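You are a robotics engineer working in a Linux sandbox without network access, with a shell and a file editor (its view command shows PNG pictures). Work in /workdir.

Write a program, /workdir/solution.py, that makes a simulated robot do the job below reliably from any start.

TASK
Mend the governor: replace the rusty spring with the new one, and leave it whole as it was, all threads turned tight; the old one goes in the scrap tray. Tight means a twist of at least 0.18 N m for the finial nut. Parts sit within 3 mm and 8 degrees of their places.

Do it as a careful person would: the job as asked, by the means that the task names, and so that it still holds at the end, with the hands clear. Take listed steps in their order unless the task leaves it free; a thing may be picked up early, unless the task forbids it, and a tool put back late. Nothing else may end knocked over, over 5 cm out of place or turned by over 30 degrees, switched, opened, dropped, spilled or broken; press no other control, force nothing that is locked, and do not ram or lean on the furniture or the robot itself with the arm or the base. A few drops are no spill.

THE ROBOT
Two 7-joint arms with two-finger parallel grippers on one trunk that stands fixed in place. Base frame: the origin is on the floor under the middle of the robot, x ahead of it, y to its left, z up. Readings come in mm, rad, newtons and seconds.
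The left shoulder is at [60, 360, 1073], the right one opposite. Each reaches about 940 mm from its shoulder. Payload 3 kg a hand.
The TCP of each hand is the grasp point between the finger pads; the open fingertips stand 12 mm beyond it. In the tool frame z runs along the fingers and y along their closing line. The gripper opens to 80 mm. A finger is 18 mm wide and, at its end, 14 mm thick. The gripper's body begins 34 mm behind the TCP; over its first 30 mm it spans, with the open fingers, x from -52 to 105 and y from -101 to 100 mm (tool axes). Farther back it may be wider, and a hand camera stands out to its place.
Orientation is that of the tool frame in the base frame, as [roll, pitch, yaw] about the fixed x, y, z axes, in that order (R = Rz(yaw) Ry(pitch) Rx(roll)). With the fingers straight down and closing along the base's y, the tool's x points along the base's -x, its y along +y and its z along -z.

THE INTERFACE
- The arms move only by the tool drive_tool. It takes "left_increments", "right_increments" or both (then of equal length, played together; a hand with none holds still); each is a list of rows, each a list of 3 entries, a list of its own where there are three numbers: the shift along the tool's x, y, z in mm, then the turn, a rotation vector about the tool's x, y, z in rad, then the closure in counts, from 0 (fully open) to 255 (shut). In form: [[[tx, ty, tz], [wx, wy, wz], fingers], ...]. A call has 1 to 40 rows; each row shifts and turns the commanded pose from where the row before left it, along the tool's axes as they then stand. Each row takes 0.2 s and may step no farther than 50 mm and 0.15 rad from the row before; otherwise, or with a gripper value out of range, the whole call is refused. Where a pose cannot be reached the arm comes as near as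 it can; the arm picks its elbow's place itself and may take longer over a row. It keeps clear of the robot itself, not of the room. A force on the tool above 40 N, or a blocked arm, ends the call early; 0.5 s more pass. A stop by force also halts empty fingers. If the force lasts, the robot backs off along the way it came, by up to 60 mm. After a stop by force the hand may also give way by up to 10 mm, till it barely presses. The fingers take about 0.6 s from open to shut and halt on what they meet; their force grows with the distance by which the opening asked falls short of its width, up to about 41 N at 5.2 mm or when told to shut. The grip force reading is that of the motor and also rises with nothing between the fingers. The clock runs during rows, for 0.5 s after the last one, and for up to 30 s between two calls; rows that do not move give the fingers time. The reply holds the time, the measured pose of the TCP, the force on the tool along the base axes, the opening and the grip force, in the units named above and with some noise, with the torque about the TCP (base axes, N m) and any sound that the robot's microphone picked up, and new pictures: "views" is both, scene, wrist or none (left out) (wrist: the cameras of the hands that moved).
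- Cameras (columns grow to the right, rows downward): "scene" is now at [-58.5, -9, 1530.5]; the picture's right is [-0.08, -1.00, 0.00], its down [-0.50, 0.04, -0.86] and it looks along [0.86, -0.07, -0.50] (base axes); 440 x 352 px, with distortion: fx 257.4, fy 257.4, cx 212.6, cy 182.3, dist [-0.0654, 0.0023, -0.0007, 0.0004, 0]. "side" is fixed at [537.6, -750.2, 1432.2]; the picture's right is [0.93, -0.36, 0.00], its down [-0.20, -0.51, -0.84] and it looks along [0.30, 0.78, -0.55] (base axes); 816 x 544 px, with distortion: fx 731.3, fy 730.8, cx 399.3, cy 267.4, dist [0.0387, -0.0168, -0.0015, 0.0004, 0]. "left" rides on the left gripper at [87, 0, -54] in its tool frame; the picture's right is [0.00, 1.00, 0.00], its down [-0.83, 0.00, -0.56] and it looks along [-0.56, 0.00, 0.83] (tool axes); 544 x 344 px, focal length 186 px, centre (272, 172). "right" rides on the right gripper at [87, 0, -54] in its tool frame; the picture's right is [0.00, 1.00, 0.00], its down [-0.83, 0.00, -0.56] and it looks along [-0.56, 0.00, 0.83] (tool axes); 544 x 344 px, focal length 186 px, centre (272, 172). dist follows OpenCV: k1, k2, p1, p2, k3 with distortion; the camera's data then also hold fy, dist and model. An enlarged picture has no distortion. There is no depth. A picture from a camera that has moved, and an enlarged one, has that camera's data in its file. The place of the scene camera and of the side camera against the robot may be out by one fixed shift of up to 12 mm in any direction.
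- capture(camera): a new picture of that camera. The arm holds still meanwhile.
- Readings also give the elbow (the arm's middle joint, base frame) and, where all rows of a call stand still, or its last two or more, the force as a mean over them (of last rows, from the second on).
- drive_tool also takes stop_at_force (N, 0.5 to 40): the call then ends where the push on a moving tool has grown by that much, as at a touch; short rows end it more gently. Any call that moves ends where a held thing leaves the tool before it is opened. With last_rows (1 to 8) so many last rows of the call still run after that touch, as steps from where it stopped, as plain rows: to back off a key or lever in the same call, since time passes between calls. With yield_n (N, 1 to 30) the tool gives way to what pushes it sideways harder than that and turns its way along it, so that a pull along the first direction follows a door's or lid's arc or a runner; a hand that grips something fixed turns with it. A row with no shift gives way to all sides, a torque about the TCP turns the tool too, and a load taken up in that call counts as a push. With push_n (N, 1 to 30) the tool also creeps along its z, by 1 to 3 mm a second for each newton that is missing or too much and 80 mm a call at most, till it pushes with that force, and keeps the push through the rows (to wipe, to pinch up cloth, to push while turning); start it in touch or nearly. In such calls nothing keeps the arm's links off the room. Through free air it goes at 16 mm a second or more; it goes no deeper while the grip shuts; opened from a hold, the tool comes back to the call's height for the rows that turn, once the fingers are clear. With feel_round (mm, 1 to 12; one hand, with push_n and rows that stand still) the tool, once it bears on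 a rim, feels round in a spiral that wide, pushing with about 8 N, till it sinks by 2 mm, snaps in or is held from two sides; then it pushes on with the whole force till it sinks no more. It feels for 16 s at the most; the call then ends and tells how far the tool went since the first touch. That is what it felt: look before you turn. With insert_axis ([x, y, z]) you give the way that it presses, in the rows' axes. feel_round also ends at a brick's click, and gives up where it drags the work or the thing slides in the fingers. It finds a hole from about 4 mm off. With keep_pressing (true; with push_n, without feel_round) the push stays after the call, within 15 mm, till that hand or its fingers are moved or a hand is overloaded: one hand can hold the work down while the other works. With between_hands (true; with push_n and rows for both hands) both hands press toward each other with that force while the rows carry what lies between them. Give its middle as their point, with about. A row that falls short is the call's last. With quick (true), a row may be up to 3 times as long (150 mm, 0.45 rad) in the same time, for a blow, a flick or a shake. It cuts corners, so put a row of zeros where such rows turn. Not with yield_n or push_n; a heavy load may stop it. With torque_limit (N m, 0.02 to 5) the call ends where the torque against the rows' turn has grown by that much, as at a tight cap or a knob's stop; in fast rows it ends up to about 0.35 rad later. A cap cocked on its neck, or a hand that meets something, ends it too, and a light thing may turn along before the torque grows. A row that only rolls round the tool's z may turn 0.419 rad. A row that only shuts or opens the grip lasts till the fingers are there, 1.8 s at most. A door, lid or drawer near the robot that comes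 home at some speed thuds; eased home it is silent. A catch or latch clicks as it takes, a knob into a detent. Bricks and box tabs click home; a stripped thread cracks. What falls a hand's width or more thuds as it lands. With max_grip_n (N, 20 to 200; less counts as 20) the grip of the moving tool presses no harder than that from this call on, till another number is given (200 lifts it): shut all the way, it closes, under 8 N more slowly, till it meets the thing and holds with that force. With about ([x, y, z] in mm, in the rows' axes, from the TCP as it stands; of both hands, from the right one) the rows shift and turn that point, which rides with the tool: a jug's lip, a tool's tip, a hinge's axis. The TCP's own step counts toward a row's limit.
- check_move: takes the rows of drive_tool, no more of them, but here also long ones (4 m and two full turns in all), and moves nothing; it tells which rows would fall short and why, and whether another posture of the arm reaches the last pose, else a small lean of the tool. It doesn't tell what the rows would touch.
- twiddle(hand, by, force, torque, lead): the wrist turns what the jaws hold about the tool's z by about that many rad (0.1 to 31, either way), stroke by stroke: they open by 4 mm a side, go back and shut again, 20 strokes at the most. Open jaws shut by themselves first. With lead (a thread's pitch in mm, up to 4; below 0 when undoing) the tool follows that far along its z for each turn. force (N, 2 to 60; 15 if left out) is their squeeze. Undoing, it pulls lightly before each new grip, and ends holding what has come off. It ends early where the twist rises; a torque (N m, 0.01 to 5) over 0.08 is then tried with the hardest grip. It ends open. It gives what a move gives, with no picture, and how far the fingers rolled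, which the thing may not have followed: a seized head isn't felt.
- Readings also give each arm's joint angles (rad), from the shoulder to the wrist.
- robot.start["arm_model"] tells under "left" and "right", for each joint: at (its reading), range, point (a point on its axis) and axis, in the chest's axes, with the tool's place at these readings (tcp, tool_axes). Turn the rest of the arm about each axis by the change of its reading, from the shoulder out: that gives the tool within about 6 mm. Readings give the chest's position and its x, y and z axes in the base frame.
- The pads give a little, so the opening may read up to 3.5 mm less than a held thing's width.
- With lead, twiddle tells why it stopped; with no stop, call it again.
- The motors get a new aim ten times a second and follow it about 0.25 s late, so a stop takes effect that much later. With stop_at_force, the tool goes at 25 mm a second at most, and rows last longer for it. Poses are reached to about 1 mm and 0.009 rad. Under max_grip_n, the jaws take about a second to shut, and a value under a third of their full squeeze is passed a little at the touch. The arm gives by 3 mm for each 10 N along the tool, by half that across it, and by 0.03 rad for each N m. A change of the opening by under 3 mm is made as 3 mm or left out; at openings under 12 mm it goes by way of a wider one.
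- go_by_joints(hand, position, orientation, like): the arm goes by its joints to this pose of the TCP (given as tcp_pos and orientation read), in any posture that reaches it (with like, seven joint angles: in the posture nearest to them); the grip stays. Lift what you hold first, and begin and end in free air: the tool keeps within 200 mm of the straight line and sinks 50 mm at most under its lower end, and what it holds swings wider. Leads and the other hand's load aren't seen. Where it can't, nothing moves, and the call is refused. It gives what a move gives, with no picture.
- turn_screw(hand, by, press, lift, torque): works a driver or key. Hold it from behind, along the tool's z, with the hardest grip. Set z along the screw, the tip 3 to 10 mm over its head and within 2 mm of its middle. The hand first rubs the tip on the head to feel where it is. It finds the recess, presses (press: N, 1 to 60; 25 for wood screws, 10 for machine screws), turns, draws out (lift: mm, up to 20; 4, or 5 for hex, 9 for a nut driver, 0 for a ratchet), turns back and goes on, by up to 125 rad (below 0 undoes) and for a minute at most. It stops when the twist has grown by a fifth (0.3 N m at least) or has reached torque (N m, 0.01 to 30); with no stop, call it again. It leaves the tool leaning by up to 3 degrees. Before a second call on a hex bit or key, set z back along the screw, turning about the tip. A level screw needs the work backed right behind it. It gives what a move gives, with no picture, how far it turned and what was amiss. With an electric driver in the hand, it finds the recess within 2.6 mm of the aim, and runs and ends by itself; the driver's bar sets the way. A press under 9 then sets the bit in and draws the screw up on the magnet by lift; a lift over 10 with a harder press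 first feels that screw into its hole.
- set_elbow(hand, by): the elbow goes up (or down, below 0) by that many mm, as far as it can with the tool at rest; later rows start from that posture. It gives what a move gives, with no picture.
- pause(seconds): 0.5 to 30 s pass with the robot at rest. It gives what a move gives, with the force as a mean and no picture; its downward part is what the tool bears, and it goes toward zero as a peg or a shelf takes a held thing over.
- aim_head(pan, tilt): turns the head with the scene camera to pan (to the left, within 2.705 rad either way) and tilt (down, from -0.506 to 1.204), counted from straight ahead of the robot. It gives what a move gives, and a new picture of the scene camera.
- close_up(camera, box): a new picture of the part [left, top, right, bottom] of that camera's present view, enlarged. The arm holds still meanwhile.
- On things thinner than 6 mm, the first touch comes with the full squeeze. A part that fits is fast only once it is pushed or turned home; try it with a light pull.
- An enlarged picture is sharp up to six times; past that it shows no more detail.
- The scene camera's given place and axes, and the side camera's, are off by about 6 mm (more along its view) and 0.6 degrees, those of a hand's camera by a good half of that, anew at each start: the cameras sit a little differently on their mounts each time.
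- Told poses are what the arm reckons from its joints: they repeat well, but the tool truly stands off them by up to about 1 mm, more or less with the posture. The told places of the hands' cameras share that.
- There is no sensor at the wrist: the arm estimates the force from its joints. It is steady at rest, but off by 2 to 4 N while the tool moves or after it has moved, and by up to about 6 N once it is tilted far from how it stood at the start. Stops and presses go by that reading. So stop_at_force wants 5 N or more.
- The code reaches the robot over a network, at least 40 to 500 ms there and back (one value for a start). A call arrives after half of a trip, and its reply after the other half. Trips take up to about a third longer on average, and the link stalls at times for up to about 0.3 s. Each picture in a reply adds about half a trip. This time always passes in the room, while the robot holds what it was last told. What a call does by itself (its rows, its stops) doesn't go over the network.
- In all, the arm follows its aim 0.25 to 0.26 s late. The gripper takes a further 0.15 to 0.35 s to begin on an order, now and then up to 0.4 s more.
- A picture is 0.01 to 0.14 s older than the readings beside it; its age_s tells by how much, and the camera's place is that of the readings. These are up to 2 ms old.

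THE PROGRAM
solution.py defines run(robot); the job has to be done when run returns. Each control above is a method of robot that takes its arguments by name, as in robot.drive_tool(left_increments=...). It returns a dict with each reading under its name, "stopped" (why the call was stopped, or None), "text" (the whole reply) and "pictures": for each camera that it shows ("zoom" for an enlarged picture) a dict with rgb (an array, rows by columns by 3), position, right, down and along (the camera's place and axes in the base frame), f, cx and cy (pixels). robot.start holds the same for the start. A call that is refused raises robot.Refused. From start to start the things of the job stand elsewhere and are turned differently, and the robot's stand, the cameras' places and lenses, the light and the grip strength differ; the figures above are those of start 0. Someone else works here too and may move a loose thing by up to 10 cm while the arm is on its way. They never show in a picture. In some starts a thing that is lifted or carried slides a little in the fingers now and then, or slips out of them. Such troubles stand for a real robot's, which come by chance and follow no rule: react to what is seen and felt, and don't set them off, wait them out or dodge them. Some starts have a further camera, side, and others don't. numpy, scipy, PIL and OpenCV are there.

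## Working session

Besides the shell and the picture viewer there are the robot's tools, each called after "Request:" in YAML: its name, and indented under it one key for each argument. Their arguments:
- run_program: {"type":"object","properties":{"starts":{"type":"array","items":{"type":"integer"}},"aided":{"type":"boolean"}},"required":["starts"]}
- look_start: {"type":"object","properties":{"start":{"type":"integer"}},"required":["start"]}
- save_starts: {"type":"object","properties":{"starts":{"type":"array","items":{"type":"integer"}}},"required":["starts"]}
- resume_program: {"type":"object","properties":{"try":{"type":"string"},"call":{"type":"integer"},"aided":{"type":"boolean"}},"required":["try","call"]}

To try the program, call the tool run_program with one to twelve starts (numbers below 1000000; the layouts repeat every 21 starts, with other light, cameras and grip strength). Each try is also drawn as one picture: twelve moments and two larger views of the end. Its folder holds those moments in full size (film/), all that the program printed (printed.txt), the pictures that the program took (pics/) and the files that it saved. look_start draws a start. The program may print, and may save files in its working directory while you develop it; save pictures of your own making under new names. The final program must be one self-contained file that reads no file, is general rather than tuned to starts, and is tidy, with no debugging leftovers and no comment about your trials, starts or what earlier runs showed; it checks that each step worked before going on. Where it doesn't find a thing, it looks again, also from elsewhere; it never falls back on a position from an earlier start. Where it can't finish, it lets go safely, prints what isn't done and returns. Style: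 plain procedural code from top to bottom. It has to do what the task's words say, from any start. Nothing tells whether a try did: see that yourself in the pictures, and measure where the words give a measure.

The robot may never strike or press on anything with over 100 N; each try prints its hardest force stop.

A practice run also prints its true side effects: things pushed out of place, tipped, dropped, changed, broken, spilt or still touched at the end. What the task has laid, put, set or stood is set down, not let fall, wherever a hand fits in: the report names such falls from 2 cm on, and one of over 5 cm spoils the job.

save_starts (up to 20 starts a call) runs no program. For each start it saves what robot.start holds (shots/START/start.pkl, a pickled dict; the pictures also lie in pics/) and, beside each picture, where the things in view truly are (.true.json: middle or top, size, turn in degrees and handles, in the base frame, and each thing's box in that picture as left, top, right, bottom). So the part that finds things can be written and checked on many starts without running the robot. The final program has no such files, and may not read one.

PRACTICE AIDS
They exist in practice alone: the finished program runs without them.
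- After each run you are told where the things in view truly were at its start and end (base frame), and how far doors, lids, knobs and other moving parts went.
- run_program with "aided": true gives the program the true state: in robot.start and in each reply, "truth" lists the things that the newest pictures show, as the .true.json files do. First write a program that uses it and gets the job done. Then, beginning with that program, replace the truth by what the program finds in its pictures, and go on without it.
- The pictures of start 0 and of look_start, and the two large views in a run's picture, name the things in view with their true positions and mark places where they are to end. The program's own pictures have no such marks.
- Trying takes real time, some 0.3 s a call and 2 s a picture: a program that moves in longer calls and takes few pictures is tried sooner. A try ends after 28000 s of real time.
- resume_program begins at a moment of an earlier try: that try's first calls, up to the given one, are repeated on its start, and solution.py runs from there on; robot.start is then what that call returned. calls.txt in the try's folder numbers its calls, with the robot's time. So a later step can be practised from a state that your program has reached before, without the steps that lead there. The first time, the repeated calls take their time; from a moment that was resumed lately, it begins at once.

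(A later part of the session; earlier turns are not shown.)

```bash
cd /workdir; cat dev/src/44_map.py dev/src/50_motion.py dev/src/55_look.py
```

```text
# ---------------------------------------------------------------- the bench around the governor

def rays(view, places):
    directions = np.column_stack([(places - view.centre) / view.f, np.ones(len(places))]) @ view.pose[:3, :3].T
    return directions / np.linalg.norm(directions, axis=1, keepdims=True)


def marked_points(first, second):
    """The places of marks that can be followed from one picture to a second, taken close by."""
    one, two = (np.uint8(np.clip(110 * view.rgb.mean(2) / view.rgb.mean(), 0, 255)) for view in (first, second))
    marks = cv2.goodFeaturesToTrack(one, 900, 0.01, 3)
    there = cv2.calcOpticalFlowPyrLK(one, two, marks, None, winSize=(9, 9), maxLevel=3)[0]
    back = cv2.calcOpticalFlowPyrLK(two, one, there, None, winSize=(9, 9), maxLevel=3)[0]
    steady = np.linalg.norm(back - marks, axis=2)[:, 0] < 0.4
    u, v = rays(first, marks[steady, 0]), rays(second, there[steady, 0])
    base, normal = second.pose[:3, 3] - first.pose[:3, 3], np.cross(u, v)
    square = (normal ** 2).sum(1) + 1e-12
    depth = (np.cross(base, v) * normal).sum(1) / square
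    good = (square > 0.04 ** 2) & (depth > 0) & (np.abs(normal @ base) / np.sqrt(square) < 0.004 * depth)
    return first.pose[:3, 3] + u[good] * depth[good, None]


def tall_things(pairs, stand):
    """Balls that cover what rises from the bench around the governor, such as the leaflet."""
    points = np.vstack([marked_points(*pair) for pair in pairs])
    distance, height = np.linalg.norm((points - stand[:3, 3])[:, :2], axis=1), points[:, 2] - stand[2, 3]
    points = points[(distance > 90) & (distance < 520) & (height > 60) & (height < 300)]
    points = points[cKDTree(points).query_ball_point(points, 35, return_length=True) >= 5]
    return np.vstack([balls_at(np.unique(np.round(points / 6), axis=0) * 6, 10.0), board_through(points, stand[2, 3])])


def board_through(points, bench):
    """Balls that fill a flat board, such as the leaflet, on which many of the points lie."""
    if len(points) < 20:
        return np.zeros((0, 4))
    trios = points[np.random.default_rng(0).integers(len(points), size=(400, 3))]
    normals = np.cross(trios[:, 1] - trios[:, 0], trios[:, 2] - trios[:, 0])
    steep = np.linalg.norm(normals[:, :2], axis=1, keepdims=True) > np.abs(normals[:, 2:])
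    normals /= np.linalg.norm(normals, axis=1, keepdims=True) + 1e-9
    on_board = steep & (np.abs(np.einsum("tpi,ti->tp", points - trios[:, :1], normals)) < 5)
    marks = points[on_board[on_board.sum(1).argmax()]]
    if len(marks) < 15:
        return np.zeros((0, 4))
    centre = marks.mean(0)
    normal = np.linalg.svd(marks - centre)[2][2]
    across = np.cross(UP, normal) / np.linalg.norm(normal[:2])
    rising = np.cross(normal, across) / np.cross(normal, across)[2]
    sideways = (marks - centre) @ across
    grid = lattice(np.arange(sideways.min() - 40, sideways.max() + 50, 12), np.arange(0, 280, 11) + bench - centre[2])
    return balls_at(centre + grid @ [across, rising], 10.0)


def seen_from_above(views, images, cells):
    """The images' values at these cells, one layer for each view; nan where a view doesn't show the cell."""
    layers = []
    for view, image in zip(views, images):
        image = image.astype(np.float32)
        for cover in view.covers:
            cv2.fillConvexPoly(image, cv2.convexHull(np.int32(pixels(view, cover))), float("nan"))
        layers.append(sampled(image, pixels(view, cells), np.nan))
    return np.array(layers)


def share_of(layers):
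    return np.nansum(layers, axis=0) / np.maximum(np.isfinite(layers).sum(0), 1.5)


def bench_cells(job, height=0.0):
    steps = np.arange(-330, 331, 3)
    return job.stand[:3, 3] + lattice(steps, steps, [height])[:, :, 0]


def map_bench(job, views):
    """Notes how much bare bench there is around each cell, and where low things lie."""
    cells = bench_cells(job)
    near = np.linalg.norm(cells - job.stand[:3, 3], axis=2) < 170
    greys = seen_from_above(views, [view.rgb.mean(2) for view in views], cells)
    colours = seen_from_above(views, [np.ptp(view.rgb, axis=2) / (view.rgb.max(2) + 0.05) for view in views], cells)
    shades = greys / np.array([np.nanmedian(grey[near]) for grey in greys])[:, None, None]
    plain = np.where(np.isfinite(greys), (colours < 0.14) & (shades > 0.6), np.nan)
    job.bare = 3 * ndimage.distance_transform_edt(ndimage.median_filter(share_of(plain) > 0.45, 3))
    job.clutter = balls_at(cells[::2, ::2][job.bare[::2, ::2] == 0] + 15 * UP, 5.0)


def likely_places(job, name, views):
    """Spots on the bench where these views show the thing's colour, the likeliest first."""
    height, size = {"tray": (12, 20), "head": (18, 16)}.get(name, (16, 6))
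    cells = bench_cells(job, height)
    colour = share_of(seen_from_above(views, [tint(view, THINGS[name].colour) for view in views], cells))
    score = ndimage.gaussian_filter(colour, size / 3)
    peaks = (score == ndimage.maximum_filter(score, 13)) & (score > 0.08)
    others = [middle_of(other, pose) for other, pose in job.places.items() if other != "tray" and not on_spindle(job, pose)]
    taken = cKDTree(np.vstack([job.tall[:, :3], job.stand[:3, 3], *others])[:, :2])
    return [spot - height * UP for spot in cells[peaks][np.argsort(-score[peaks])] if taken.query(spot[:2])[0] > 15]


def pulley_side(stand, views):
    """Of the three turns of the stand that suit the head, the one with light bolts on a dark plate."""
    greys = [view.rgb.min(2) / np.median(view.rgb) for view in views]
    bolts = BOLTS[:, None] + np.vstack([ring(2, 0, 4), ring(8, 0, 12)])

    def contrast(turn):
        shades = seen_from_above(views, greys, carried(turn, bolts))
        return np.nanmedian(shades[..., :4].mean(2) - np.median(shades[..., 4:], axis=2))

    return max((stand @ pose_at(turn=UP * np.radians(angle)) for angle in (0, 120, 240)), key=contrast)


# ---------------------------------------------------------------- moving

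def call(job, control, **arguments):
    reply = getattr(job.robot, control)(**arguments)
    if "t" in reply:
        job.readings = reply
    return reply


def reading(job, name):
    return np.array(job.readings[f"{job.hand}_{name}"], float)


def tool_pose(job):
    return pose_at(reading(job, "tcp_pos"), Rotation.from_euler("xyz", reading(job, "orientation")).as_rotvec())


def way(start, goal, stride, spin=0.0):
    """Poses in even steps from start to goal; the hand rolls the way round that is nearest to spin."""
    first, last = leaning(-start[:3, 2]), leaning(-goal[:3, 2])
    spin += wrapped(spin_of(goal) - spin_of(start) - spin)
    shift = goal[:3, 3] - start[:3, 3]
    count = int(max(np.linalg.norm(shift) / stride, (abs(spin) + np.linalg.norm(last - first)) / 0.13)) + 1
    return [pose_at(start[:3, 3] + part * shift, first + part * (last - first))
            @ hand_pose((0, 0, 0), np.degrees(spin_of(start) + part * spin), 0)
            for part in np.linspace(0, 1, count + 1)]


def rows_along(job, poses):
    steps = [np.linalg.inv(before) @ after for before, after in zip(poses, poses[1:])]
    return [[step[:3, 3].tolist(), Rotation.from_matrix(step[:3, :3]).as_rotvec().tolist(), job.arm.closure]
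            for step in steps]


def drive(job, rows, **options):
    """Plays the rows and returns why they were stopped, or None."""
    for first in range(0, len(rows), 40):
        reply = call(job, "drive_tool", **{f"{job.hand}_increments": rows[first:first + 40]}, **options)
        if reply["stopped"]:
            return reply["stopped"]
    return None


def move_straight(job, goal, stride=20, **options):
    return drive(job, rows_along(job, way(tool_pose(job), goal, stride)), **options)


def closure_for(opening):
    return int(round(255 * (1 - opening / 80)))


def set_opening(job, opening):
    job.arm.closure = closure_for(opening)
    drive(job, [[[0, 0, 0], [0, 0, 0], job.arm.closure]])


def within_reach(job, poses):
    """Asks the robot whether the arm would follow these poses, which begin at its present one."""
    keep = np.unique(np.linspace(0, len(poses) - 1, 40).round().astype(int))
    reply = job.robot.check_move(**{f"{job.hand}_increments": rows_along(job, [poses[i] for i in keep])})
    return not reply.get(f"{job.hand} hand would fall short")


def way_is_free(job, legs, things):
    """Follows the legs with the arm's model and tries hand, arm and load against the things.

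    The first leg, which rises, may be as tight as its start; those that go across keep more room.
    """
    joints, opening, room = reading(job, "joint angles")[None], float(reading(job, "grip_width")), [1.0]
    at_start = clearances(job, legs[0][0], joints[0], opening, things)
    for leg, needed in zip(legs, (np.minimum(at_start, 0) - 1, 6, 6, 6, -1)):
        for pose in leg[1:]:
            joints, room = postures(job.arm, pose[None], joints, 6, 0.0 if room[0] > 0.15 else 0.7)
            if room[0] < -0.3 or (clearances(job, pose, joints[0], opening, things) < needed).any():
                return False
            if job.held and gap_between(solid_of(job.held, pose @ job.in_hand), things) < np.max(needed):
                return False
    return True


def toward_shoulder(job, point):
    line = (job.arm.points[0] - point) * [1, 1, 0]
    return line / np.linalg.norm(line)


def raised(job, pose, level):
    """The pose lifted to this level at least, and drawn in as far as the arm's length then asks."""
    lifted = shifted(pose, UP * max(level - pose[2, 3], 0))
    before, after = (carried(each, -207 * UP) - job.arm.points[0] for each in (pose, lifted))
    flat_reach = np.sqrt(max(max(790 ** 2, before @ before) - after[2] ** 2, 0))
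    return shifted(lifted, max(np.linalg.norm(after[:2]) - flat_reach, 0) * toward_shoulder(job, pose[:3, 3]))


def plan_route(job, goal):
    """Legs that go up, across and down to the goal, no higher than needed; None if there are none."""
    start, things, shoulder = tool_pose(job), solids(job), job.arm.points[0]
    joints, _ = natural_postures(job.arm, goal[None])
    spin = (joints[0, 6] - reading(job, "joint angles")[6]) * np.sign(job.arm.axes[6, 2])
    spin += wrapped(bearing(goal[:3, 3] - shoulder) - bearing(start[:3, 3] - shoulder))
    lowest = max(min(start[2, 3], goal[2, 3]), job.bench + 100)
    for draw, level in product((0, 100), np.arange(lowest, max(lowest, job.bench + 340) + 1, 30)):
        high = [raised(job, pose, level) for pose in (start, goal)]
        drawn = [shifted(pose, draw * toward_shoulder(job, pose[:3, 3])) for pose in high]
        stops = [start, high[0], *drawn, high[1], goal]
        stride = 20 if job.held or level < job.bench + 280 else 35
        legs = [way(stops[i], stops[i + 1], stride, spin if i == 2 else 0.0) for i in range(5)]
        if way_is_free(job, legs, things) and within_reach(job, [start] + [pose for leg in legs for pose in leg[1:]]):
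            return [leg for leg in legs if not np.allclose(leg[0], leg[-1], atol=1e-3)]
    return None


def lift_elbow(job):
    """The elbow drifts aside as the hand rolls; this brings it back up."""
    joints, room = natural_postures(job.arm, tool_pose(job)[None])
    sunk = arm_chain(job.arm, joints)[1][0, 3] - arm_chain(job.arm, reading(job, "joint angles")[None])[1][0, 3]
    if room[0] > 0 and np.linalg.norm(sunk) > 70 and sunk[2] > 5:
        call(job, "set_elbow", hand=job.hand, by=float(sunk[2]))


def travel(job, goal):
    """Goes to the goal through free air and tells whether the hand got there."""
    lift_elbow(job)
    legs = plan_route(job, goal)
    if legs is None:
        return False
    for leg in legs:
        if drive(job, rows_along(job, leg)):
            return False
    return np.linalg.norm(tool_pose(job)[:3, 3] - goal[:3, 3]) < 5


def ranked(job, poses, opening, things, lift=0.0, wishes=0.0):
    """The indices of the poses that the hand can take and rise from, the roomiest first."""
    poses = np.array(poses)
    joints, room = natural_postures(job.arm, poses)
    if lift:
        room = np.minimum(room, postures(job.arm, poses + pose_at(lift * UP) - np.eye(4), joints, 15)[1])
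        things = np.vstack([things - [0, 0, drop, 0] for drop in range(0, 121, 15)])
        things = things[things[:, 2] > job.bench]
    gaps = np.array([clearances(job, pose, angles, opening, things).min() if spare > 0.03 else -1.0
                     for pose, angles, spare in zip(poses, joints, room)])
    roll = np.abs(joints[:, 6] - reading(job, "joint angles")[6])
    merit = np.sqrt(np.clip(gaps, 0, 15) / 15) + np.minimum(room, 0.5) * 1.5 - 0.05 * roll + wishes
    return [i for i in np.argsort(-merit) if gaps[i] > 0]


def take_arm(job, hand):
    job.hand, job.arm = hand, job.arms[hand]


def rest_arm(job):
    """Brings the hand up and back to a place before its own shoulder."""
    side = np.sign(job.arm.points[0, 1])
    if not travel(job, hand_pose(job.arm.points[0] + [330, 20 * side, 190], 180, 0)):
        move_straight(job, raised(job, tool_pose(job), job.bench + 340), 10, stop_at_force=10)


def change_arm(job, hand):
    if hand != job.hand:
        rest_arm(job)
        take_arm(job, hand)


# ---------------------------------------------------------------- looking with the hand's camera

def eye_of(start, hand):
    """The hand's camera: its told seat on the tool, and the correction to that once it is known."""
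    view = view_of(start["pictures"][hand])
    tool = pose_at(start[f"{hand}_tcp_pos"], Rotation.from_euler("xyz", start[f"{hand}_orientation"]).as_rotvec())
    return SimpleNamespace(seat=np.linalg.inv(tool) @ view.told, mount=np.eye(4), cast=view.cast, f=view.f,
                           centre=view.centre)


def camera_at(job, tool):
    eye = job.eyes[job.hand]
    return SimpleNamespace(pose=tool @ eye.seat @ eye.mount, f=eye.f, centre=eye.centre, dist=(0, 0))


def look(job, point=None, span=100):
    """A new view: all that the camera sees, or so many mm round the point, enlarged."""
    eye, tool = job.eyes[job.hand], tool_pose(job)
    if point is None:
        picture = call(job, "capture", camera=job.hand)["pictures"][job.hand]
    else:
        camera = camera_at(job, tool)
        depth = (point - camera.pose[:3, 3]) @ camera.pose[:3, 2]
        half = eye.centre * np.clip(span / 2 / depth * eye.f / eye.centre[1], 1 / 6, 0.9)
        middle = np.clip(pixels(camera, point), half, 2 * eye.centre - half)
        box = np.concatenate([middle - half, middle + half]).astype(int).tolist()
        picture = call(job, "close_up", camera=job.hand, box=box)["pictures"]["zoom"]
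    view = view_of(picture, eye.cast, eye.mount)
    view.covers = list(carried(tool, box_corners(finger_boxes(float(reading(job, "grip_width"))))))
    return view


def circle_over(job, centre, height):
    """Turns the hand over the centre so that its camera faces four ways, and yields at each."""
    toward = toward_shoulder(job, centre)
    sense = np.sign(job.arm.axes[6, 2])
    rolled = np.sign(reading(job, "joint angles")[6] - job.arm.limits[6].mean()) or 1
    for turn in rolled * sense * np.array([135, 45, -45, -135]):
        heading = np.degrees(bearing(toward)) - 45 * sense + turn
        if travel(job, hand_pose(centre + 70 * toward + height * UP, heading, 0)):
            yield


def span_of(name):
    return {"tray": 170, "head": 85}.get(name, 50)


def two_views(job, name, point, span):
    """Enlarged views of a thing at this point, from two sides that nothing hides."""
    things, views = solids(job, name), []
    heights = (170, 240) if name == "tray" else (90, 150, 230)
    poses = [hand_pose(point + back * toward_shoulder(job, point) + height * UP, heading, 0)
             for back, height, heading in product((0, 70, 150), heights, range(0, 360, 30))]

    def worth(pose):
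        camera = camera_at(job, pose)
        eye = camera.pose[:3, 3]
        line = (eye - point) / np.linalg.norm(eye - point)
        across, down = pixels(camera, point) / camera.centre - 1
        if abs(across) > 0.6 or not -0.7 < down < 0.1 or rod_gap(point + 35 * line, eye, 18, things) < 0:
            return -9.0
        apart = min([0.9] + [np.linalg.norm(line + rays(view, pixels(view, point)[None])) for view in views])
        return 3 * apart - np.linalg.norm(eye - point) / 150 - 2 * abs(line[2] - 0.8)

    for _ in range(2):
        order = ranked(job, poses, float(reading(job, "grip_width")), solids(job), 0, [worth(pose) for pose in poses])
        if any(travel(job, poses[i]) for i in order[:5]):
            views.append(look(job, point, span))
    return views


def examine(job, name, spot):
    """How the thing lies near this spot of the bench, and how well the views bear that out."""
    thing = THINGS[name]
    views = two_views(job, name, spot + 14 * UP, 45 + span_of(name))
    guesses = [resting(name, spot + 3 * UP, heading, tilt) for tilt in thing.rests
               for heading in range(0, 360 if tilt % 180 else thing.period or 1, 20 if thing.period else 30)]
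    pose, found = best_pose(name, views, guesses, [6, 6, 5, 0, 0, 0.3])
    lowest = lowest_of(name, pose) - job.bench
    if lowest < 3:
        pose, found = best_pose(name, views, [shifted(pose, -lowest * UP)], [3, 3, 0, 0, 0, 0.1])
    return pose, found


def seen_on_spindle(job, name):
    """Looks whether a part that was lost over the spindle is on it, and notes it if so."""
    seat = seat_of(job, name)
    guesses = [shifted(pose, height * UP) for height in np.arange(0, SPINDLE_TIP - THINGS[name].seat, 7)
               for pose in ([seat @ pose_at(turn=UP * turn) for turn in np.arange(0, 2, 0.35)] if name == "head" else [seat])]
    views = two_views(job, name, middle_of(name, seat), 120)
    pose, found = best_pose(name, views, guesses, [0.5, 0.5, 4, 0, 0, 0.2])
    if found > 0.5 and pose[2, 3] > seat[2, 3] - 3:
        job.places[name] = pose
    return name in job.places


def find(job, name, views=()):
    """Seeks a thing, in these views first and then from other places, and notes its pose."""
    job.places.pop(name, None)
    if job.lost_over_spindle and seen_on_spindle(job, name):
        return
    for offset in ((0, 0, 0), (0, 0, 0), (-60, 90, 30), (-60, -90, 30)):
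        views = views or [look(job) for _ in circle_over(job, job.stand[:3, 3] + offset, 300)]
        if len(views) > 2:
            map_bench(job, views)
            trials = []
            for spot in likely_places(job, name, views)[:3]:
                trials.append(examine(job, name, spot))
                if trials[-1][1] > 0.7:
                    break
            pose, found = max(trials, key=lambda trial: trial[1], default=(None, 0))
            if found > 0.55:
                job.places[name] = pose
                return
        views = ()
    raise RuntimeError(f"the {name} is nowhere to be seen")


def learn_eye(job, name):
    """Finds how the helping hand's camera sits from a part whose pose is known; forgets that if it is gone."""
    pose = job.places[name]
    views = two_views(job, name, middle_of(name, pose), 110)
    _, mount, found = fit_with_camera(views, THINGS[name].colour, *shape_of(name), pose, [0.5, 0.5, 0.5, 0])
    if found > 0.5:
        job.eyes[job.hand].mount = mount
    else:
        del job.places[name]


def confirm(job, name):
    """Looks from where the hand is whether the thing is at its noted pose; corrects or forgets that."""
    pose = job.places.pop(name)
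    view = look(job, middle_of(name, pose), 30 + span_of(name))
    spread = [0.5, 0.5, 4, 0, 0, 0.1] if on_spindle(job, pose) else [4, 4, 0.3, 0, 0, 0.15]
    job.lost_over_spindle = on_spindle(job, pose)
    pose, found = best_pose(name, [view], [pose], spread)
    if found > 0.4:
        job.places[name] = pose
    return name in job.places


def fit_governor(job, views, stand):
    """Finds the whole governor's pose and the seat of the camera that took these views."""
    head, nut = pose_at(UP * THINGS["head"].seat, UP * np.radians(30)), pose_at(UP * THINGS["nut"].seat)
    (balls, hubs), (knobs, _) = shape_of("head"), shape_of("nut")
    pieces = [carried(head, ball) for ball in balls] + [carried(nut, knob) for knob in knobs]
    covers = [carried(head, hub) for hub in hubs] + [drum(13.5, 72, 120), drum(17.5, 64, 72)]
    job.stand, job.eyes[job.hand].mount, found = fit_with_camera(views, "brass", pieces, covers, stand, [5, 5, 10, 0.1])
    job.bench = job.stand[2, 3]
    return found


def survey(job, foot):
    """Measures the governor near this foot and maps the bench; returns the views, or None if it isn't there."""
    job.stand, job.bench, job.tall = pose_at(foot), foot[2], balls_at(foot + 160 * UP, 70)
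    pairs, close = [], []
    for _ in circle_over(job, foot, 335):
        high = look(job)
        move_straight(job, shifted(tool_pose(job), -45 * UP))
        pairs.append((high, look(job)))
        close.append(look(job, foot + 150 * UP, 110))
    if len(pairs) < 3 or fit_governor(job, close, rough_governor([high for high, _ in pairs], foot)) < 0.55:
        return None
    views = [view for pair in pairs for view in pair]

    def make_map():
        for view in views:
            view.pose = view.told @ job.eyes[job.hand].mount
        job.stand = pulley_side(job.stand, views)
        job.tall = tall_things(pairs, job.stand)
        job.places = {name: seat_of(job, name) for name in ("rusty spring", "sleeve", "head", "nut")}
        map_bench(job, views)

    make_map()
    for tilt, height in ((0, 250), (48, 240)):
        poses = [hand_pose(job.stand[:3, 3] + height * UP, heading, tilt) for heading in range(0, 360, 10)]
        if any(travel(job, poses[i]) for i in ranked(job, poses, 80, solids(job))[:5]):
            close.append(look(job, job.stand[:3, 3] + 150 * UP))
    fit_governor(job, close, job.stand)
    make_map()
    return views


def find_governor(job):
    """Spots the governor, chooses the arm that suits it and surveys it; looks round if it must."""
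    views = [view_of(job.robot.start["pictures"][camera]) for camera in ("scene", "left", "right")]
    for pan in (0.5, -0.5, 0.0):
        foot, _ = spot_governor(views)
        job.bench = foot[2]
        job.main, job.helper = sorted(job.arms, key=lambda hand: abs(
            np.linalg.norm((foot - job.arms[hand].points[0])[:2]) - 690))
        take_arm(job, job.helper)
        change_arm(job, job.main)
        surveyed = survey(job, foot)
        if surveyed:
            return surveyed
        views.append(look(job))
        rest_arm(job)
        views.append(view_of(call(job, "aim_head", pan=pan, tilt=0.8)["pictures"]["scene"]))
    raise RuntimeError("the governor is nowhere to be seen")
```

```bash
cd /workdir; cat dev/src/60_steps.py; cat dev/dbg.py
```

```text
# ---------------------------------------------------------------- choosing grips and places

def grip_of(tilt, height, back):
    """The hand's pose in the part's frame."""
    return hand_pose(UP * height, 0, tilt) @ pose_at(-back * UP)


def opening_for(name):
    return 2 * THINGS[name].radius + 15


def rise_from(job, pose):
    """How far a part has to go straight up from this pose to be free."""
    return job.bench + SPINDLE_TIP + 14 - pose[2, 3] if on_spindle(job, pose) else 30.0


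def holds(job, name, poses, grip):
    """Those of the part's poses in which the hand can have it by this grip, the roomiest first."""
    gone = [other for other, pose in job.places.items()
            if on_spindle(job, pose) and THINGS[other].seat >= THINGS[name].seat]
    hands = [pose @ grip for pose in poses]
    return [poses[i] for i in ranked(job, hands, opening_for(name), solids(job, name, *gone), rise_from(job, poses[0]))]


def seats(job, name, grip):
    """The poses in which this grip lets the working hand seat the part; the nut is turned from above."""
    if job.hand != job.main or (name == "nut" and grip[2, 2] > -0.99):
        return []
    return holds(job, name, alike(name, seat_of(job, name)), grip)


def grasps(job, name, place, direct):
    """Yields the part's pose with a grip that takes it there; if direct, one that can also seat it."""
    poses = alike(name, place)
    if THINGS[name].rests == (0, 90) and place[2, 2] < 0.5:
        poses += alike(name, place @ pose_at(UP * THINGS[name].length, (np.pi, 0, 0)))
    for grip in (grip_of(*numbers) for numbers in THINGS[name].grips):
        possible = holds(job, name, poses, grip)
        if possible and bool(seats(job, name, grip)) == direct:
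            for pose in possible[:9:3]:
                yield pose, grip


def all_grasps(job, name):
    for direct in (True,) if on_spindle(job, job.places[name]) else (True, False):
        yield from grasps(job, name, job.places[name], direct)


def parking_spots(job, name):
    """Bare spots near the governor, the best first: they leave room for the head and round the new spring."""
    cells, bare = bench_cells(job)[::4, ::4].reshape(-1, 3), job.bare[::4, ::4].ravel()
    size = 38 if name == "head" else 14
    distance = np.linalg.norm(cells - job.stand[:3, 3], axis=1)
    usable = (bare > size + 4) & (distance > 75) & (distance < 200)
    cells, bare, distance = cells[usable], bare[usable] - size, distance[usable]
    taken, wanted = solids(job, name), [job.tall]
    if name == "nut" and on_spindle(job, job.places.get("head", job.stand)):
        wanted += [balls_at(spot + 20 * UP, 45) for spot in parking_spots(job, "head")[:1]]
    if not on_spindle(job, job.places.get("new spring", seat_of(job, "new spring"))):
        room = lattice([-20, 20], np.arange(-90, 91, 30), [-60, -110, -160, -210])
        wanted += [balls_at(carried(pose @ grip, room), 25) for pose, grip in islice(all_grasps(job, "new spring"), 1)]
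    free, spare = (np.array([gap_between(balls_at(cell + 20 * UP, size), balls) for cell in cells])
                   for balls in (taken, np.vstack(wanted)))
    reach = np.linalg.norm((cells - job.arms[job.main].points[0])[:, :2], axis=1)
    merit = (np.minimum(bare, 30) + np.minimum(free, 45) + 2 * np.minimum(spare, 20)
             - 0.1 * distance - 0.3 * np.maximum(np.abs(reach - 600) - 80, 0))
    return [cells[i] for i in np.argsort(-merit) if free[i] > 8]


def parking_poses(job, name):
    """Yields poses on the bench in which the held part can be left and taken up again."""
    hand, grip = job.hand, np.linalg.inv(job.in_hand)
    spots = parking_spots(job, name)
    for tilt, spot in product((0, 90), spots[:200:2]):
        hanging = [resting(name, spot + 5 * UP, heading, tilt) for heading in range(0, 360, 10)]
        for pose in (shifted(pose, -5 * UP) for pose in holds(job, name, hanging, grip)[:4:3]):
            take_arm(job, job.main)
            fetchable = next(grasps(job, name, pose, True), None)
            take_arm(job, hand)
            if fetchable:
                yield pose


def tray_poses(job, name):
    """Yields poses in the middle of the tray, the part leaning no more than the hand needs."""
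    floor = job.places["tray"][:3, 3] + 4 * UP
    for tilt in (14, 30, 50, 90):
        poses = [resting(name, floor, heading, tilt) for heading in range(0, 360, 10)]
        yield from holds(job, name, poses, np.linalg.inv(job.in_hand))[:4:3]


# ---------------------------------------------------------------- handling the parts

def holding(job):
    """Tells whether the part is still between the fingers, and notes it if it is gone."""
    if job.held and abs(reading(job, "grip_width") - 2 * THINGS[job.held].radius) > 4:
        print(f"The {job.held} is not in the fingers.")
        job.held, job.lost_over_spindle = None, np.linalg.norm((held_pose(job) - job.stand)[:2, 3]) < 40
    return job.held is not None


def held_pose(job):
    return tool_pose(job) @ job.in_hand


def rise(job, height, **options):
    return move_straight(job, shifted(tool_pose(job), height * UP), **options)


def open_and_back_off(job, name):
    job.held = None
    set_opening(job, opening_for(name))
    move_straight(job, tool_pose(job) @ pose_at(-HOVER * UP), 12)


def turn_nut(job, sense, **options):
    """Turns the nut down (1) or up (-1) in strokes, the hand keeping level with it, and ends holding it."""
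    height, turned = held_pose(job)[2, 3] - job.bench, 0.0
    for _ in range(8):
        reply = call(job, "twiddle", hand=job.hand, by=sense * 12.5, force=22, lead=sense * PITCH, **options)
        if reading(job, "grip_width") < 2 * THINGS["nut"].radius + 3:
            break
        job.arm.closure = closure_for(opening_for("nut"))
        turned += reply["fingers rolled"]
        foot = np.clip(height - turned * PITCH / (2 * np.pi), THINGS["nut"].seat, THINGS["nut"].seat + THREAD)
        grip = grip_of(*THINGS["nut"].grips[0])
        move_straight(job, pose_at(job.stand[:3, 3] + foot * UP, UP * spin_of(tool_pose(job))) @ grip, 5)
        job.in_hand = np.linalg.inv(grip)
        if reply["stopped"] or abs(turned) > 60:
            break
    set_opening(job, 0)


def approach(job, name, skip):
    """Brings a hand to hover before the part and returns the grasp, passing over so many of the best."""
    for hand in (job.main, job.helper):
        active = job.hand
        take_arm(job, hand)
        choices = list(islice(all_grasps(job, name), skip + 1))
        take_arm(job, active)
        if not choices:
            continue
        change_arm(job, hand)
        if hand == job.helper:
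            learn_eye(job, name)
            if name not in job.places:
                return None, None
        set_opening(job, opening_for(name))
        for pose, grip in chain(choices[::-1], islice(all_grasps(job, name), len(choices), 15)):
            if travel(job, pose @ grip @ pose_at(-HOVER * UP)):
                return pose, grip
    raise RuntimeError(f"neither hand finds a way to the {name}")


def pick(job, name, skip):
    """Tries to take the part and to lift it free."""
    pose, grip = approach(job, name, skip)
    if pose is None:
        return
    job.places[name] = pose
    if not on_spindle(job, pose) and not confirm(job, name):
        return
    pose = job.places[name]
    move_straight(job, pose @ grip @ pose_at(-(HOVER - 8) * UP))
    move_straight(job, pose @ grip, 6, stop_at_force=8)
    miss = (np.linalg.inv(tool_pose(job)) @ pose @ grip)[:3, 3]
    if np.linalg.norm(miss) < 4:
        set_opening(job, 0)
        job.held, job.in_hand = name, shifted(np.linalg.inv(grip), miss * [1, 0, 1])
    if not holding(job):
        open_and_back_off(job, name)
        confirm(job, name)
        return
    del job.places[name]
    if name == "nut" and on_spindle(job, pose):
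        turn_nut(job, -1)
    goal = pose[2, 3] + rise_from(job, pose)
    for _ in range(3):
        if not rise(job, goal - held_pose(job)[2, 3], stride=10, stop_at_force=15) or not holding(job):
            return
    raise RuntimeError(f"the {name} sticks")


def check_grip(job):
    """Looks how the part sits between the fingers now."""
    tool, pose = tool_pose(job), held_pose(job)
    view = look(job, middle_of(job.held, pose), 20 + span_of(job.held))
    pose, found = best_pose(job.held, [view], [pose], [1.5, 0, 1.5, 0, 0.05, 0], tool[:3, :3])
    if found > 0.4:
        job.in_hand = np.linalg.inv(tool) @ pose


def carry(job, goals):
    """Brings the held part over the first of these poses that it can reach, and returns that one."""
    for goal in islice(goals, 12):
        above = shifted(goal, UP * rise_from(job, goal))
        if travel(job, above @ np.linalg.inv(job.in_hand)) and holding(job):
            check_grip(job)
            move_straight(job, above @ np.linalg.inv(job.in_hand))
            return goal if holding(job) else None
        if not holding(job):
            return None
    raise RuntimeError(f"the hand finds no way with the {job.held}")


def lower(job, goal):
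    """Lets the held part down till it bears on something; returns how high over the goal it is then."""
    for _ in range(3):
        before = held_pose(job)[2, 3] - goal[2, 3]
        rise(job, -before - 5, stride=6, stop_at_force=6)
        after = held_pose(job)[2, 3] - goal[2, 3]
        if after < 2 or before - after < 2 or not holding(job):
            break
    return after


def let_go(job, name):
    job.places[name] = held_pose(job)
    open_and_back_off(job, name)


def set_down(job, name, goals):
    """Sets the held part down at one of these poses and looks whether it stays there."""
    goal = carry(job, goals)
    if goal is None:
        return
    if lower(job, goal) > 8 and holding(job):
        rise(job, 30)
    elif holding(job):
        let_go(job, name)
        confirm(job, name)


def feel_for_hole(job):
    down = tool_pose(job)[:3, :3].T @ -UP
    drive(job, [[[0, 0, 0], [0, 0, 0], job.arm.closure]] * 3, push_n=8, feel_round=4, insert_axis=down.tolist())


def put_on_spindle(job, name):
    """Lets the held part down the spindle to its seat, or the nut onto the start of its thread."""
    goal = carry(job, seats(job, name, np.linalg.inv(job.in_hand))[::2])
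    if goal is None:
        return
    if name == "nut":
        goal = shifted(goal, UP * THREAD)
    for _ in range(5):
        height = lower(job, goal)
        if height < 1.5 or not holding(job):
            break
        feel_for_hole(job)
        if held_pose(job)[2, 3] > goal[2, 3] + height - 1:
            break
    if not holding(job):
        return
    if held_pose(job)[2, 3] - goal[2, 3] > (2 if name == "nut" else 8):
        rise(job, rise_from(job, held_pose(job)), stride=10, stop_at_force=15)
        return
    if name == "nut":
        job.tight = tighten(job)
    let_go(job, name)
    confirm(job, name)


def tighten(job):
    """Screws the gripped nut down and tells whether it then stands a twist of more than is asked."""
    turn_nut(job, 1, torque=TWIST)
    stopped = drive(job, [[[0, 0, 0], [0, 0, 0.05], job.arm.closure]] * 12, torque_limit=TWIST)
    return "torque" in (stopped or "")


def put_in_tray(job, name):
    """Makes sure where the tray is, and sets the held part down in it."""
    tray = job.places["tray"]
    pose, found = best_pose("tray", two_views(job, "tray", middle_of("tray", tray), 215), [tray], [6, 6, 0, 0, 0, 0.1])
    if found > 0.45:
        job.places["tray"] = pose
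    else:
        job.lost_over_spindle = False
        find(job, "tray")
    if holding(job):
        set_down(job, name, tray_poses(job, name))


def has_arrived(job, name, target):
    pose = job.places[name]
    if target == "bench":
        return not on_spindle(job, pose)
    if target == "tray":
        local = carried(np.linalg.inv(job.places["tray"]), middle_of(name, pose))
        return (np.abs(local) < TRAY - [10, 10, 0]).all()
    error = np.linalg.inv(seat_of(job, name)) @ pose
    turned = name == "head" and abs(wrapped(np.degrees(bearing(error[:3, 0])), 120)) > 6
    return on_spindle(job, pose) and abs(error[2, 3]) < 2.5 and not turned and (name != "nut" or job.tight)


def bring(job, name, target):
    """Gets the part to the bench, the tray or the spindle, from wherever it is."""
    for attempt in range(10):
        if not holding(job):
            if name not in job.places:
                change_arm(job, job.main)
                find(job, name)
            if has_arrived(job, name, target):
                return
            pick(job, name, attempt // 2)
        if not holding(job):
            continue
        if target == "tray":
            put_in_tray(job, name)
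        elif target == "spindle" and seats(job, name, np.linalg.inv(job.in_hand)):
            put_on_spindle(job, name)
        else:
            set_down(job, name, parking_poses(job, name))
    raise RuntimeError(f"the {name} doesn't get to the {target}")


# ---------------------------------------------------------------- the job

def run(robot):
    hands = ("left", "right")
    job = SimpleNamespace(robot=robot, readings=robot.start, arms={hand: arm_model(robot.start, hand) for hand in hands},
                          eyes={hand: eye_of(robot.start, hand) for hand in hands}, stand=pose_at(), tall=np.zeros((0, 4)),
                          clutter=np.zeros((0, 4)), places={}, held=None, tight=False, lost_over_spindle=False)
    steps = [("nut", "bench"), ("head", "bench"), ("sleeve", "bench"), ("rusty spring", "tray"),
             ("new spring", "spindle"), ("sleeve", "spindle"), ("head", "spindle"), ("nut", "spindle")]
    try:
        views = find_governor(job)
        find(job, "tray", views)
        find(job, "new spring", views)
        while steps:
            bring(job, *steps[0])
            del steps[0]
        print("The governor is mended.")
    except (RuntimeError, robot.Refused) as trouble:
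        print(f"Stopped: {trouble}. Not done:", ", ".join(f"{name} to the {target}" for name, target in steps))
    rest_arm(job)


# ================= development logging (not part of the final program)
import time as _time, pickle as _pickle
np.set_printoptions(precision=1, suppress=True, linewidth=200)
_D = SimpleNamespace(truth={}, n=0, log=open('log.txt', 'w'), job=None, depth=0)
_TN = {'new spring': 'spring', 'rusty spring': 'rusty spring', 'sleeve': 'governor sleeve', 'head': 'three-ball governor head', 'nut': 'finial nut', 'tray': 'scrap tray'}
def _log(*a):
    t = _D.job.readings.get('t', 0) if _D.job else 0
    print(f"{t:6.1f} #{_D.calls:3d}", '  ' * _D.depth, *a, file=_D.log, flush=True)
_D.calls = 0
_call = call
def call(job, control, **kw):
    _D.job = job
    r = _call(job, control, **kw); _D.calls += 1
    if r.get('truth'):
        tr = r['truth']; tr = tr['things'] if isinstance(tr, dict) and 'things' in tr else tr
        _D.truth = {t['name']: t for t in tr}
    if r.get('stopped') or control in ('twiddle', 'set_elbow') or 'feel_round' in kw or 'heard' in r.get('text', '') or 'sound' in r.get('text', ''):
        extra = [l for l in r['text'].split('\n') if not l.startswith(('left_', 'right_', 't:', 'chest', 'head', 'left joints', 'right joints'))]
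        _log('  >', control, {k: v for k, v in kw.items() if 'increments' not in k and k != 'insert_axis'}, 'tcp', reading(job, 'tcp_pos'), 'w', reading(job, 'grip_width'), 'F', reading(job, 'contact_force'), '|', ' '.join(extra).replace('the force on the tool changed by as much as was asked', 'touch').replace('; the commanded pose is now the measured one', '')[:300], reading(job, 'elbow') if control == 'set_elbow' else '')
    return r
_within = within_reach
def within_reach(job, poses):
    ok = _within(job, poses); _D.calls += 1
    if not ok: _log('  check_move: short')
    return ok
_best = best_pose
def best_pose(name, views, guesses, spread, axes=np.eye(3)):
    pose, found = _best(name, views, guesses, spread, axes)
    t = _D.truth.get(_TN[name]); m = middle_of(name, pose); ex = ''
    if t and 'centre' in t: ex = f"| err {m - np.array(t['centre'])} true tilt {t.get('tilt')} yaw {t.get('yaw')}"
    _D.n += 1
    _log(f"  fit{_D.n} {name} found {found:.2f} mid {m} tilt {np.degrees(np.arccos(np.clip(pose[2,2],-1,1))):.1f} moved {m - middle_of(name, guesses[0])}", ex)
    ims = []
    for v in views:
        im = np.ascontiguousarray((np.clip(v.rgb, 0, 1) * 255).astype(np.uint8)[:, :, ::-1])
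        pts, _ = outline(sight(v, THINGS[name].colour, *shape_of(name)), pose)
        for p in pixels(v, carried(pose, pts)): cv2.circle(im, (int(round(p[0] * 16)), int(round(p[1] * 16))), 12, (0, 255, 0), -1, cv2.LINE_AA, 4)
        cv2.putText(im, f"{_D.n} {name} {found:.2f}", (5, 25), 0, 0.8, (0, 255, 255), 2); ims.append(cv2.copyMakeBorder(im, 0, max(0, 400 - im.shape[0]), 0, 0, 0)[:400])
    if ims: cv2.imwrite(f'fit{_D.n:02d}.jpg', np.hstack(ims))
    _pickle.dump(dict(name=name, views=[SimpleNamespace(**{**vars(v), 'rgb': (np.clip(v.rgb, 0, 1.27) * 200).astype(np.uint8)}) for v in views], guesses=guesses, spread=spread, axes=axes, truth=t, pose=pose), open(f'fit{_D.n:02d}.pkl', 'wb'))
    return pose, found
def _wrap(fname, show=None):
    f = globals()[fname]
    def g(job, *a, **k):
        _D.job = job; t0 = _time.process_time()
        _log(fname, *[x for x in a if isinstance(x, (str, int))]); _D.depth += 1
        try: r = f(job, *a, **k)
        finally: _D.depth -= 1
        if show: _log('  =', fname, show(job, r), f'cpu {_time.process_time() - t0:.1f}')
        return r
    globals()[fname] = g
def _hp(job):
    T = tool_pose(job); return f"tcp {T[:3,3]} tilt {np.degrees(np.arccos(np.clip(-T[2,2],-1,1))):.0f} head {np.degrees(spin_of(T)):.0f} q {np.array2string(reading(job,'joint angles'),precision=2)} w {reading(job,'grip_width')}"
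_wrap('survey', lambda job, r: f"{job.hand} stand {job.stand[:3,3]} yaw {np.degrees(bearing(job.stand[:3,0])):.1f} mount {job.eyes[job.hand].mount[:3,3]}")
_wrap('pick', lambda job, r: f"held {job.held} " + _hp(job))
_wrap('carry', lambda job, r: (f"goal {r[:3,3]} " if r is not None else 'None ') + _hp(job))
_wrap('lower', lambda job, r: f"{r:.1f}")
_wrap('tighten', lambda job, r: r)
for _f in ('bring', 'find', 'set_down', 'put_on_spindle', 'put_in_tray'): _wrap(_f)
_travel = travel
def _dump(job, tag, **more):
    _D.m = getattr(_D, 'm', 0) + 1
    if _D.m < 12: _pickle.dump(dict(job=SimpleNamespace(**{**{k: v for k, v in vars(job).items() if k != 'robot'}, 'readings': {k: v for k, v in job.readings.items() if k != 'pictures'}}), **more), open(f'dump{_D.m:02d}_{tag}.pkl', 'wb'))
    return _D.m
def travel(job, goal):
    ok = _travel(job, goal)
    if not ok: _log('  travel failed to', goal[:3, 3], 'dump', _dump(job, 'travel', goal=goal), _hp(job))
    e = reading(job, 'elbow')
    if abs(e[1]) > 490: _log('  elbow out', e)
    return ok
_bring = bring
def bring(job, *a):
    if a == ('nut', 'bench'): _dump(job, 'ready')
    try: return _bring(job, *a)
    except Exception:
        _D.m = min(getattr(_D, 'm', 0), 10); _dump(job, 'fail'); raise
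```

```bash
cd /workdir; ls runs | head -50; ls runs/026_start19 | head -80; ls runs/026_start19/pics | wc -l; cat dev/show.sh; cat dev/fake.py; cat dev/t_fits.py; cat dev/t_dump.py
```

```text
003_start1
004_start1
005_start0
006_start1
007_start1
008_start1
009_start1
010_start1
011_start1
012_start1
013_start1
014_start1
015_start1
016_start1
017_start1
019_start0
019_start1
019_start4
020_start10
020_start12
020_start14
020_start18
020_start27
020_start3
020_start32
020_start37
020_start41
021_start1
022_start10
022_start11
022_start12
022_start13
022_start14
022_start2
022_start4
022_start5
022_start6
022_start7
022_start8
022_start9
023_start11
023_start13
023_start14
023_start15
023_start16
023_start4
023_start5
023_start7
023_start8
023_start9
calls.txt
dump01_ready.pkl
dump02_travel.pkl
dump03_fail.pkl
film
film.png
fit01.jpg
fit01.pkl
fit02.jpg
fit02.pkl
fit03.jpg
fit03.pkl
fit04.jpg
fit04.pkl
fit05.jpg
fit05.pkl
fit06.jpg
fit06.pkl
fit07.jpg
fit07.pkl
fit08.pkl
fit09.jpg
fit09.pkl
fit10.jpg
fit10.pkl
fit11.pkl
fit12.jpg
fit12.pkl
fit13.jpg
fit13.pkl
fit14.jpg
fit14.pkl
fit15.jpg
fit15.pkl
fit16.jpg
fit16.pkl
fit17.jpg
fit17.pkl
fit18.jpg
fit18.pkl
fit19.pkl
fit20.jpg
fit20.pkl
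fit21.jpg
fit21.pkl
log.txt
pics
printed.txt
solution.py
120
#!/bin/bash
# show.sh run from_pattern n : compact log
sed -e 's/the commanded pose now lies on the row.s line, as far along as the tool got//' -e "s/{'hand': '[a-z]*', /{/" -e 's/ q \[[^]]*\]//' -e 's/ cpu [0-9.]*$//' -e 's/stopped in row/row/' /workdir/runs/$1/log.txt | awk -v a="$2" -v b="$3" '{n=$0; sub(/^ *[0-9.]+ #/,"",n); n=n+0; if (n>=a && n<=b) print}' | cut -c1-${4:-220}
"""Kinematic stand-in for the robot: tests planning only.  usage: fake.py dumpglob [seeds] [-v]"""
exec(open('dev/off.py').read())
import copy, traceback
V='-v' in sys.argv
class Fake:
    Refused=KeyError
    def __init__(s,job,world):
        s.job=job; s.world=world; s.q={h:np.array(job.readings[h+'_joint angles']) for h in job.arms}; s.w={h:80. for h in job.arms}; s.maxy=0; s.t=0
    def read(s):
        r={'t':s.t,'stopped':None}
        for h,a in s.job.arms.items():
            T=arm_chain(a,s.q[h][None])[0][0]
            r.update({h+'_tcp_pos':T[:3,3],h+'_orientation':Rotation.from_matrix(T[:3,:3]).as_euler('xyz'),h+'_joint angles':s.q[h],h+'_grip_width':s.w[h]})
        return r
    def follow(s,h,rows):
        a=s.job.arms[h]; q=s.q[h][None]; T=arm_chain(a,q)[0][0]; room=[1]; short=False
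        for sh,tu,c in rows:
            T=T@pose_at(sh,tu); q,room=postures(a,T[None],q,8,0.0 if room[0]>0.15 else 0.7); short|=room[0]<-0.4
            if h=='right': s.maxy=min(s.maxy,arm_chain(a,q)[1][0,3,1])
        return q[0],short
    def drive_tool(s,**k):
        h='left' if 'left_increments' in k else 'right'; rows=k[h+'_increments']; s.q[h],short=s.follow(h,rows); s.t+=0.2*len(rows)+0.8
        if short: s.job.notes.append('SHORT')
        s.w[h]=80*(1-rows[-1][2]/255)
        if s.w[h]<1:
            T=arm_chain(s.job.arms[h],s.q[h][None])[0][0]
            n=s.job.held or min((n for n in s.world if n!='tray'),key=lambda n:np.linalg.norm(carried(s.world[n],UP*THINGS[n].grips[0][1])-T[:3,3])); s.w[h]=2*THINGS[n].radius
        return s.read()
    def check_move(s,**k):
        h='left' if 'left_increments' in k else 'right'; m=s.maxy; short=s.follow(h,k[h+'_increments'])[1]; s.maxy=m; return {h+' hand would fall short':short}
    def set_elbow(s,hand,by):
        a=s.job.arms[hand]; q,room=natural_postures(a,arm_chain(a,s.q[hand][None])[0]); s.q[hand]=(q[0]+s.q[hand])/2; s.q[hand]=postures(a,arm_chain(a,q)[0],s.q[hand][None],8,0)[0][0]; return s.read()
def look(job,*a): return SimpleNamespace(**vars(camera_at(job,tool_pose(job))))
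def check_grip(job): pass
def lower(job,goal): rise(job,goal[2,3]-held_pose(job)[2,3]); return 0
def turn_nut(job,sense,**k): pass
def tighten(job):
    rise(job,-THREAD); return True
def learn_eye(job,name):
    if len(two_views(job,name,middle_of(name,job.places[name]),100))<2: job.notes.append('few views')
def best_pose(name,views,guesses,*a):
    if len(views)<2: JOB.notes.append('few views')
    return guesses[0],1.0
def find(job,name,views=()):
    job.places.pop(name,None)
    if len([1 for _ in circle_over(job,job.stand[:3,3],300)])<3: job.notes.append('few circle')
    if len(two_views(job,name,middle_of(name,job.robot.world[name]),100))<2: job.notes.append('few views')
    job.places[name]=job.robot.world[name]
def confirm(job,name):
    W=job.robot.world
    if job.plot and job.plot[0]==name and not on_spindle(job,W[name]) and job.plot[2]():
        W[name]=job.plot[1](job,W[name]); job.plot=None; del job.places[name]; job.notes.append(f'moved to {middle_of(name,W[name])[:2].round()}'); return False
    return True
_let=let_go
def let_go(job,name):
    job.robot.world[name]=held_pose(job); job.notes.append(name[0]+job.hand[0].upper()+('^' if on_spindle(job,held_pose(job)) else '_'))
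    _let(job,name); job.just=job.robot.t
_tr=travel
def travel(job,goal):
    ok=_tr(job,goal); job.fails+=not ok
    if not ok and V: print('travel failed',tool_pose(job)[:3,3],goal[:3,3]); pickle.dump(dict(job=SimpleNamespace(**{k:v for k,v in vars(job).items() if k not in('robot','plot')}),goal=goal),open(f'/tmp/fail{job.fails}.pkl','wb'))
    return ok
STEPS=[("nut","bench"),("head","bench"),("sleeve","bench"),("rusty spring","tray"),("new spring","spindle"),("sleeve","spindle"),("head","spindle"),("nut","spindle")]
def trial(f,seed,mover=None):
    global JOB
    JOB=job=pickle.load(open(f,'rb'))['job']; rng=np.random.default_rng(seed)
    job.lost_over_spindle=False; job.notes=[]; job.fails=0; job.plot=None; job.just=-9
    job.robot=Fake(job,dict(job.places)); job.readings=job.robot.read()
    def move(job,P):
        for _ in range(200):
            a=rng.uniform(0,7); Q=shifted(P,rng.uniform(50,100)*np.array([np.cos(a),np.sin(a),0])); Q=shifted(Q,UP*(job.bench-lowest_of('new spring',Q)))
            i,j=np.round((middle_of('new spring',Q)-job.stand[:3,3]+330)[:2]/3).astype(int)
            if 0<=min(i,j) and max(i,j)<221 and job.bare[i,j]>20 and gap_between(solid_of('new spring',Q),solids(job,'new spring'))>8: return Q
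        return P
    if seed: job.plot=('new spring',move,lambda: job.robot.t>job.just+1)
    t0=time.time(); res='ok'
    try:
        for st in STEPS: bring(job,*st)
        rest_arm(job)
    except RuntimeError as e:
        res=f'FAIL {e}'; job.plot=None; robot=job.robot; del job.robot; pickle.dump(dict(job=job),open(f"/tmp/stop_{f.split('start')[1].split('/')[0]}_{seed}.pkl",'wb')); job.robot=robot
    return res,job,time.time()-t0
if __name__=='__main__':
    fs={}
    for f in sorted(glob.glob('runs/*/dump*ready.pkl')): fs[int(f.split('start')[1].split('/')[0])%21]=f
    sel=[int(x) for x in sys.argv[1].split(',')] if sys.argv[1]!='all' else sorted(fs)
    for s in sel:
        for seed in eval(sys.argv[2]):
            res,job,dt=trial(fs[s],seed); print(s,seed,res,' '.join(job.notes),'fails',job.fails,f'elbow {job.robot.maxy:.0f} {dt:.0f}s',flush=True)
exec(open('dev/off.py').read())
def load(f):
    d=pickle.load(open(f,'rb'))
    for v in d['views']: v.rgb=(v.rgb/200).astype(np.float32)
    d['f']=f[5:].replace('_start','/').replace('.pkl',''); return d
def allfits(pat='runs/02[5-9]_start*/fit*.pkl'):
    for f in sorted(glob.glob(pat)):
        d=load(f)
        if d['views'] and d['truth'] and 'centre' in d['truth']: yield d
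def err(d,pose):
    t=d['truth']; e=middle_of(d['name'],pose)-t['centre']; tilt=np.degrees(np.arccos(np.clip(pose[2,2],-1,1)))
    return e,tilt-t['tilt']
def drawn(d,pose,label=''):
    ims=[]
    for v in d['views']:
        im=np.ascontiguousarray((np.clip(v.rgb,0,1)*255).astype(np.uint8)[:,:,::-1]); pts,_=outline(sight(v,THINGS[d['name']].colour,*shape_of(d['name'])),pose)
        for p in pixels(v,carried(pose,pts)): cv2.circle(im,(int(p[0]*16),int(p[1]*16)),12,(0,255,0),-1,cv2.LINE_AA,4)
        cv2.putText(im,d['f']+' '+label,(5,20),0,0.6,(0,255,255),2); ims.append(cv2.resize(im,(544,344)))
    return ims
def sheet(ims,n,f='v/a.png'):
    ims=ims+[ims[0]*0]*(-len(ims)%n); cv2.imwrite(f,np.vstack([np.hstack(ims[i:i+n]) for i in range(0,len(ims),n)]))
if __name__=='__main__':
    ims=[]
    for d in allfits():
        if d['spread'][1]==0:
            pose,found=best_pose(d['name'],d['views'],d['guesses'],d['spread'],d['axes']); e,t=err(d,pose)
            if found<0.55 or abs(t)>3 or abs(e[2])>2: print(d['f'],d['name'],f'{found:.2f}',e,f'{t:.0f}'); ims+=drawn(d,pose,f'{found:.2f}')
    sheet(ims[:16],4)
exec(open('dev/off.py').read())
NAMES=['fingers','fing/bench','hand','hand/clutter','hand/bench','arm','arm/bench']
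def load(f):
    d=pickle.load(open(f,'rb')); job=d['job']; job.robot=SimpleNamespace(check_move=lambda **k:{}); return job,d
def why(job,goal):
    global way_is_free
    def wf(job,legs,things):
        joints,opening,room=reading(job,"joint angles")[None],float(reading(job,"grip_width")),[1.0]
        at_start=clearances(job,legs[0][0],joints[0],opening,things)
        for k,(leg,needed) in enumerate(zip(legs,(np.minimum(at_start,0)-1,6,6,6,-1))):
            for j,pose in enumerate(leg[1:]):
                joints,room=postures(job.arm,pose[None],joints,6,0.0 if room[0]>0.15 else 0.7); c=clearances(job,pose,joints[0],opening,things)
                if room[0]<-0.3 or (c<needed).any():
                    print(f'level {legs[1][0][2,3]:.0f} leg {k} {j+1}/{len(leg)-1} room {room[0]:.2f} q {joints[0]}',[(NAMES[i],round(c[i],1)) for i in np.flatnonzero(c<needed)]); return False
        return True
    old=way_is_free; way_is_free=wf; r=plan_route(job,goal); way_is_free=old; return r
if __name__=='__main__':
    job,d=load(sys.argv[1]); print(tool_pose(job)[:3,3],d['goal'][:3,3],reading(job,'joint angles')); print(natural_postures(job.arm,d['goal'][None])); why(job,d['goal'])
```

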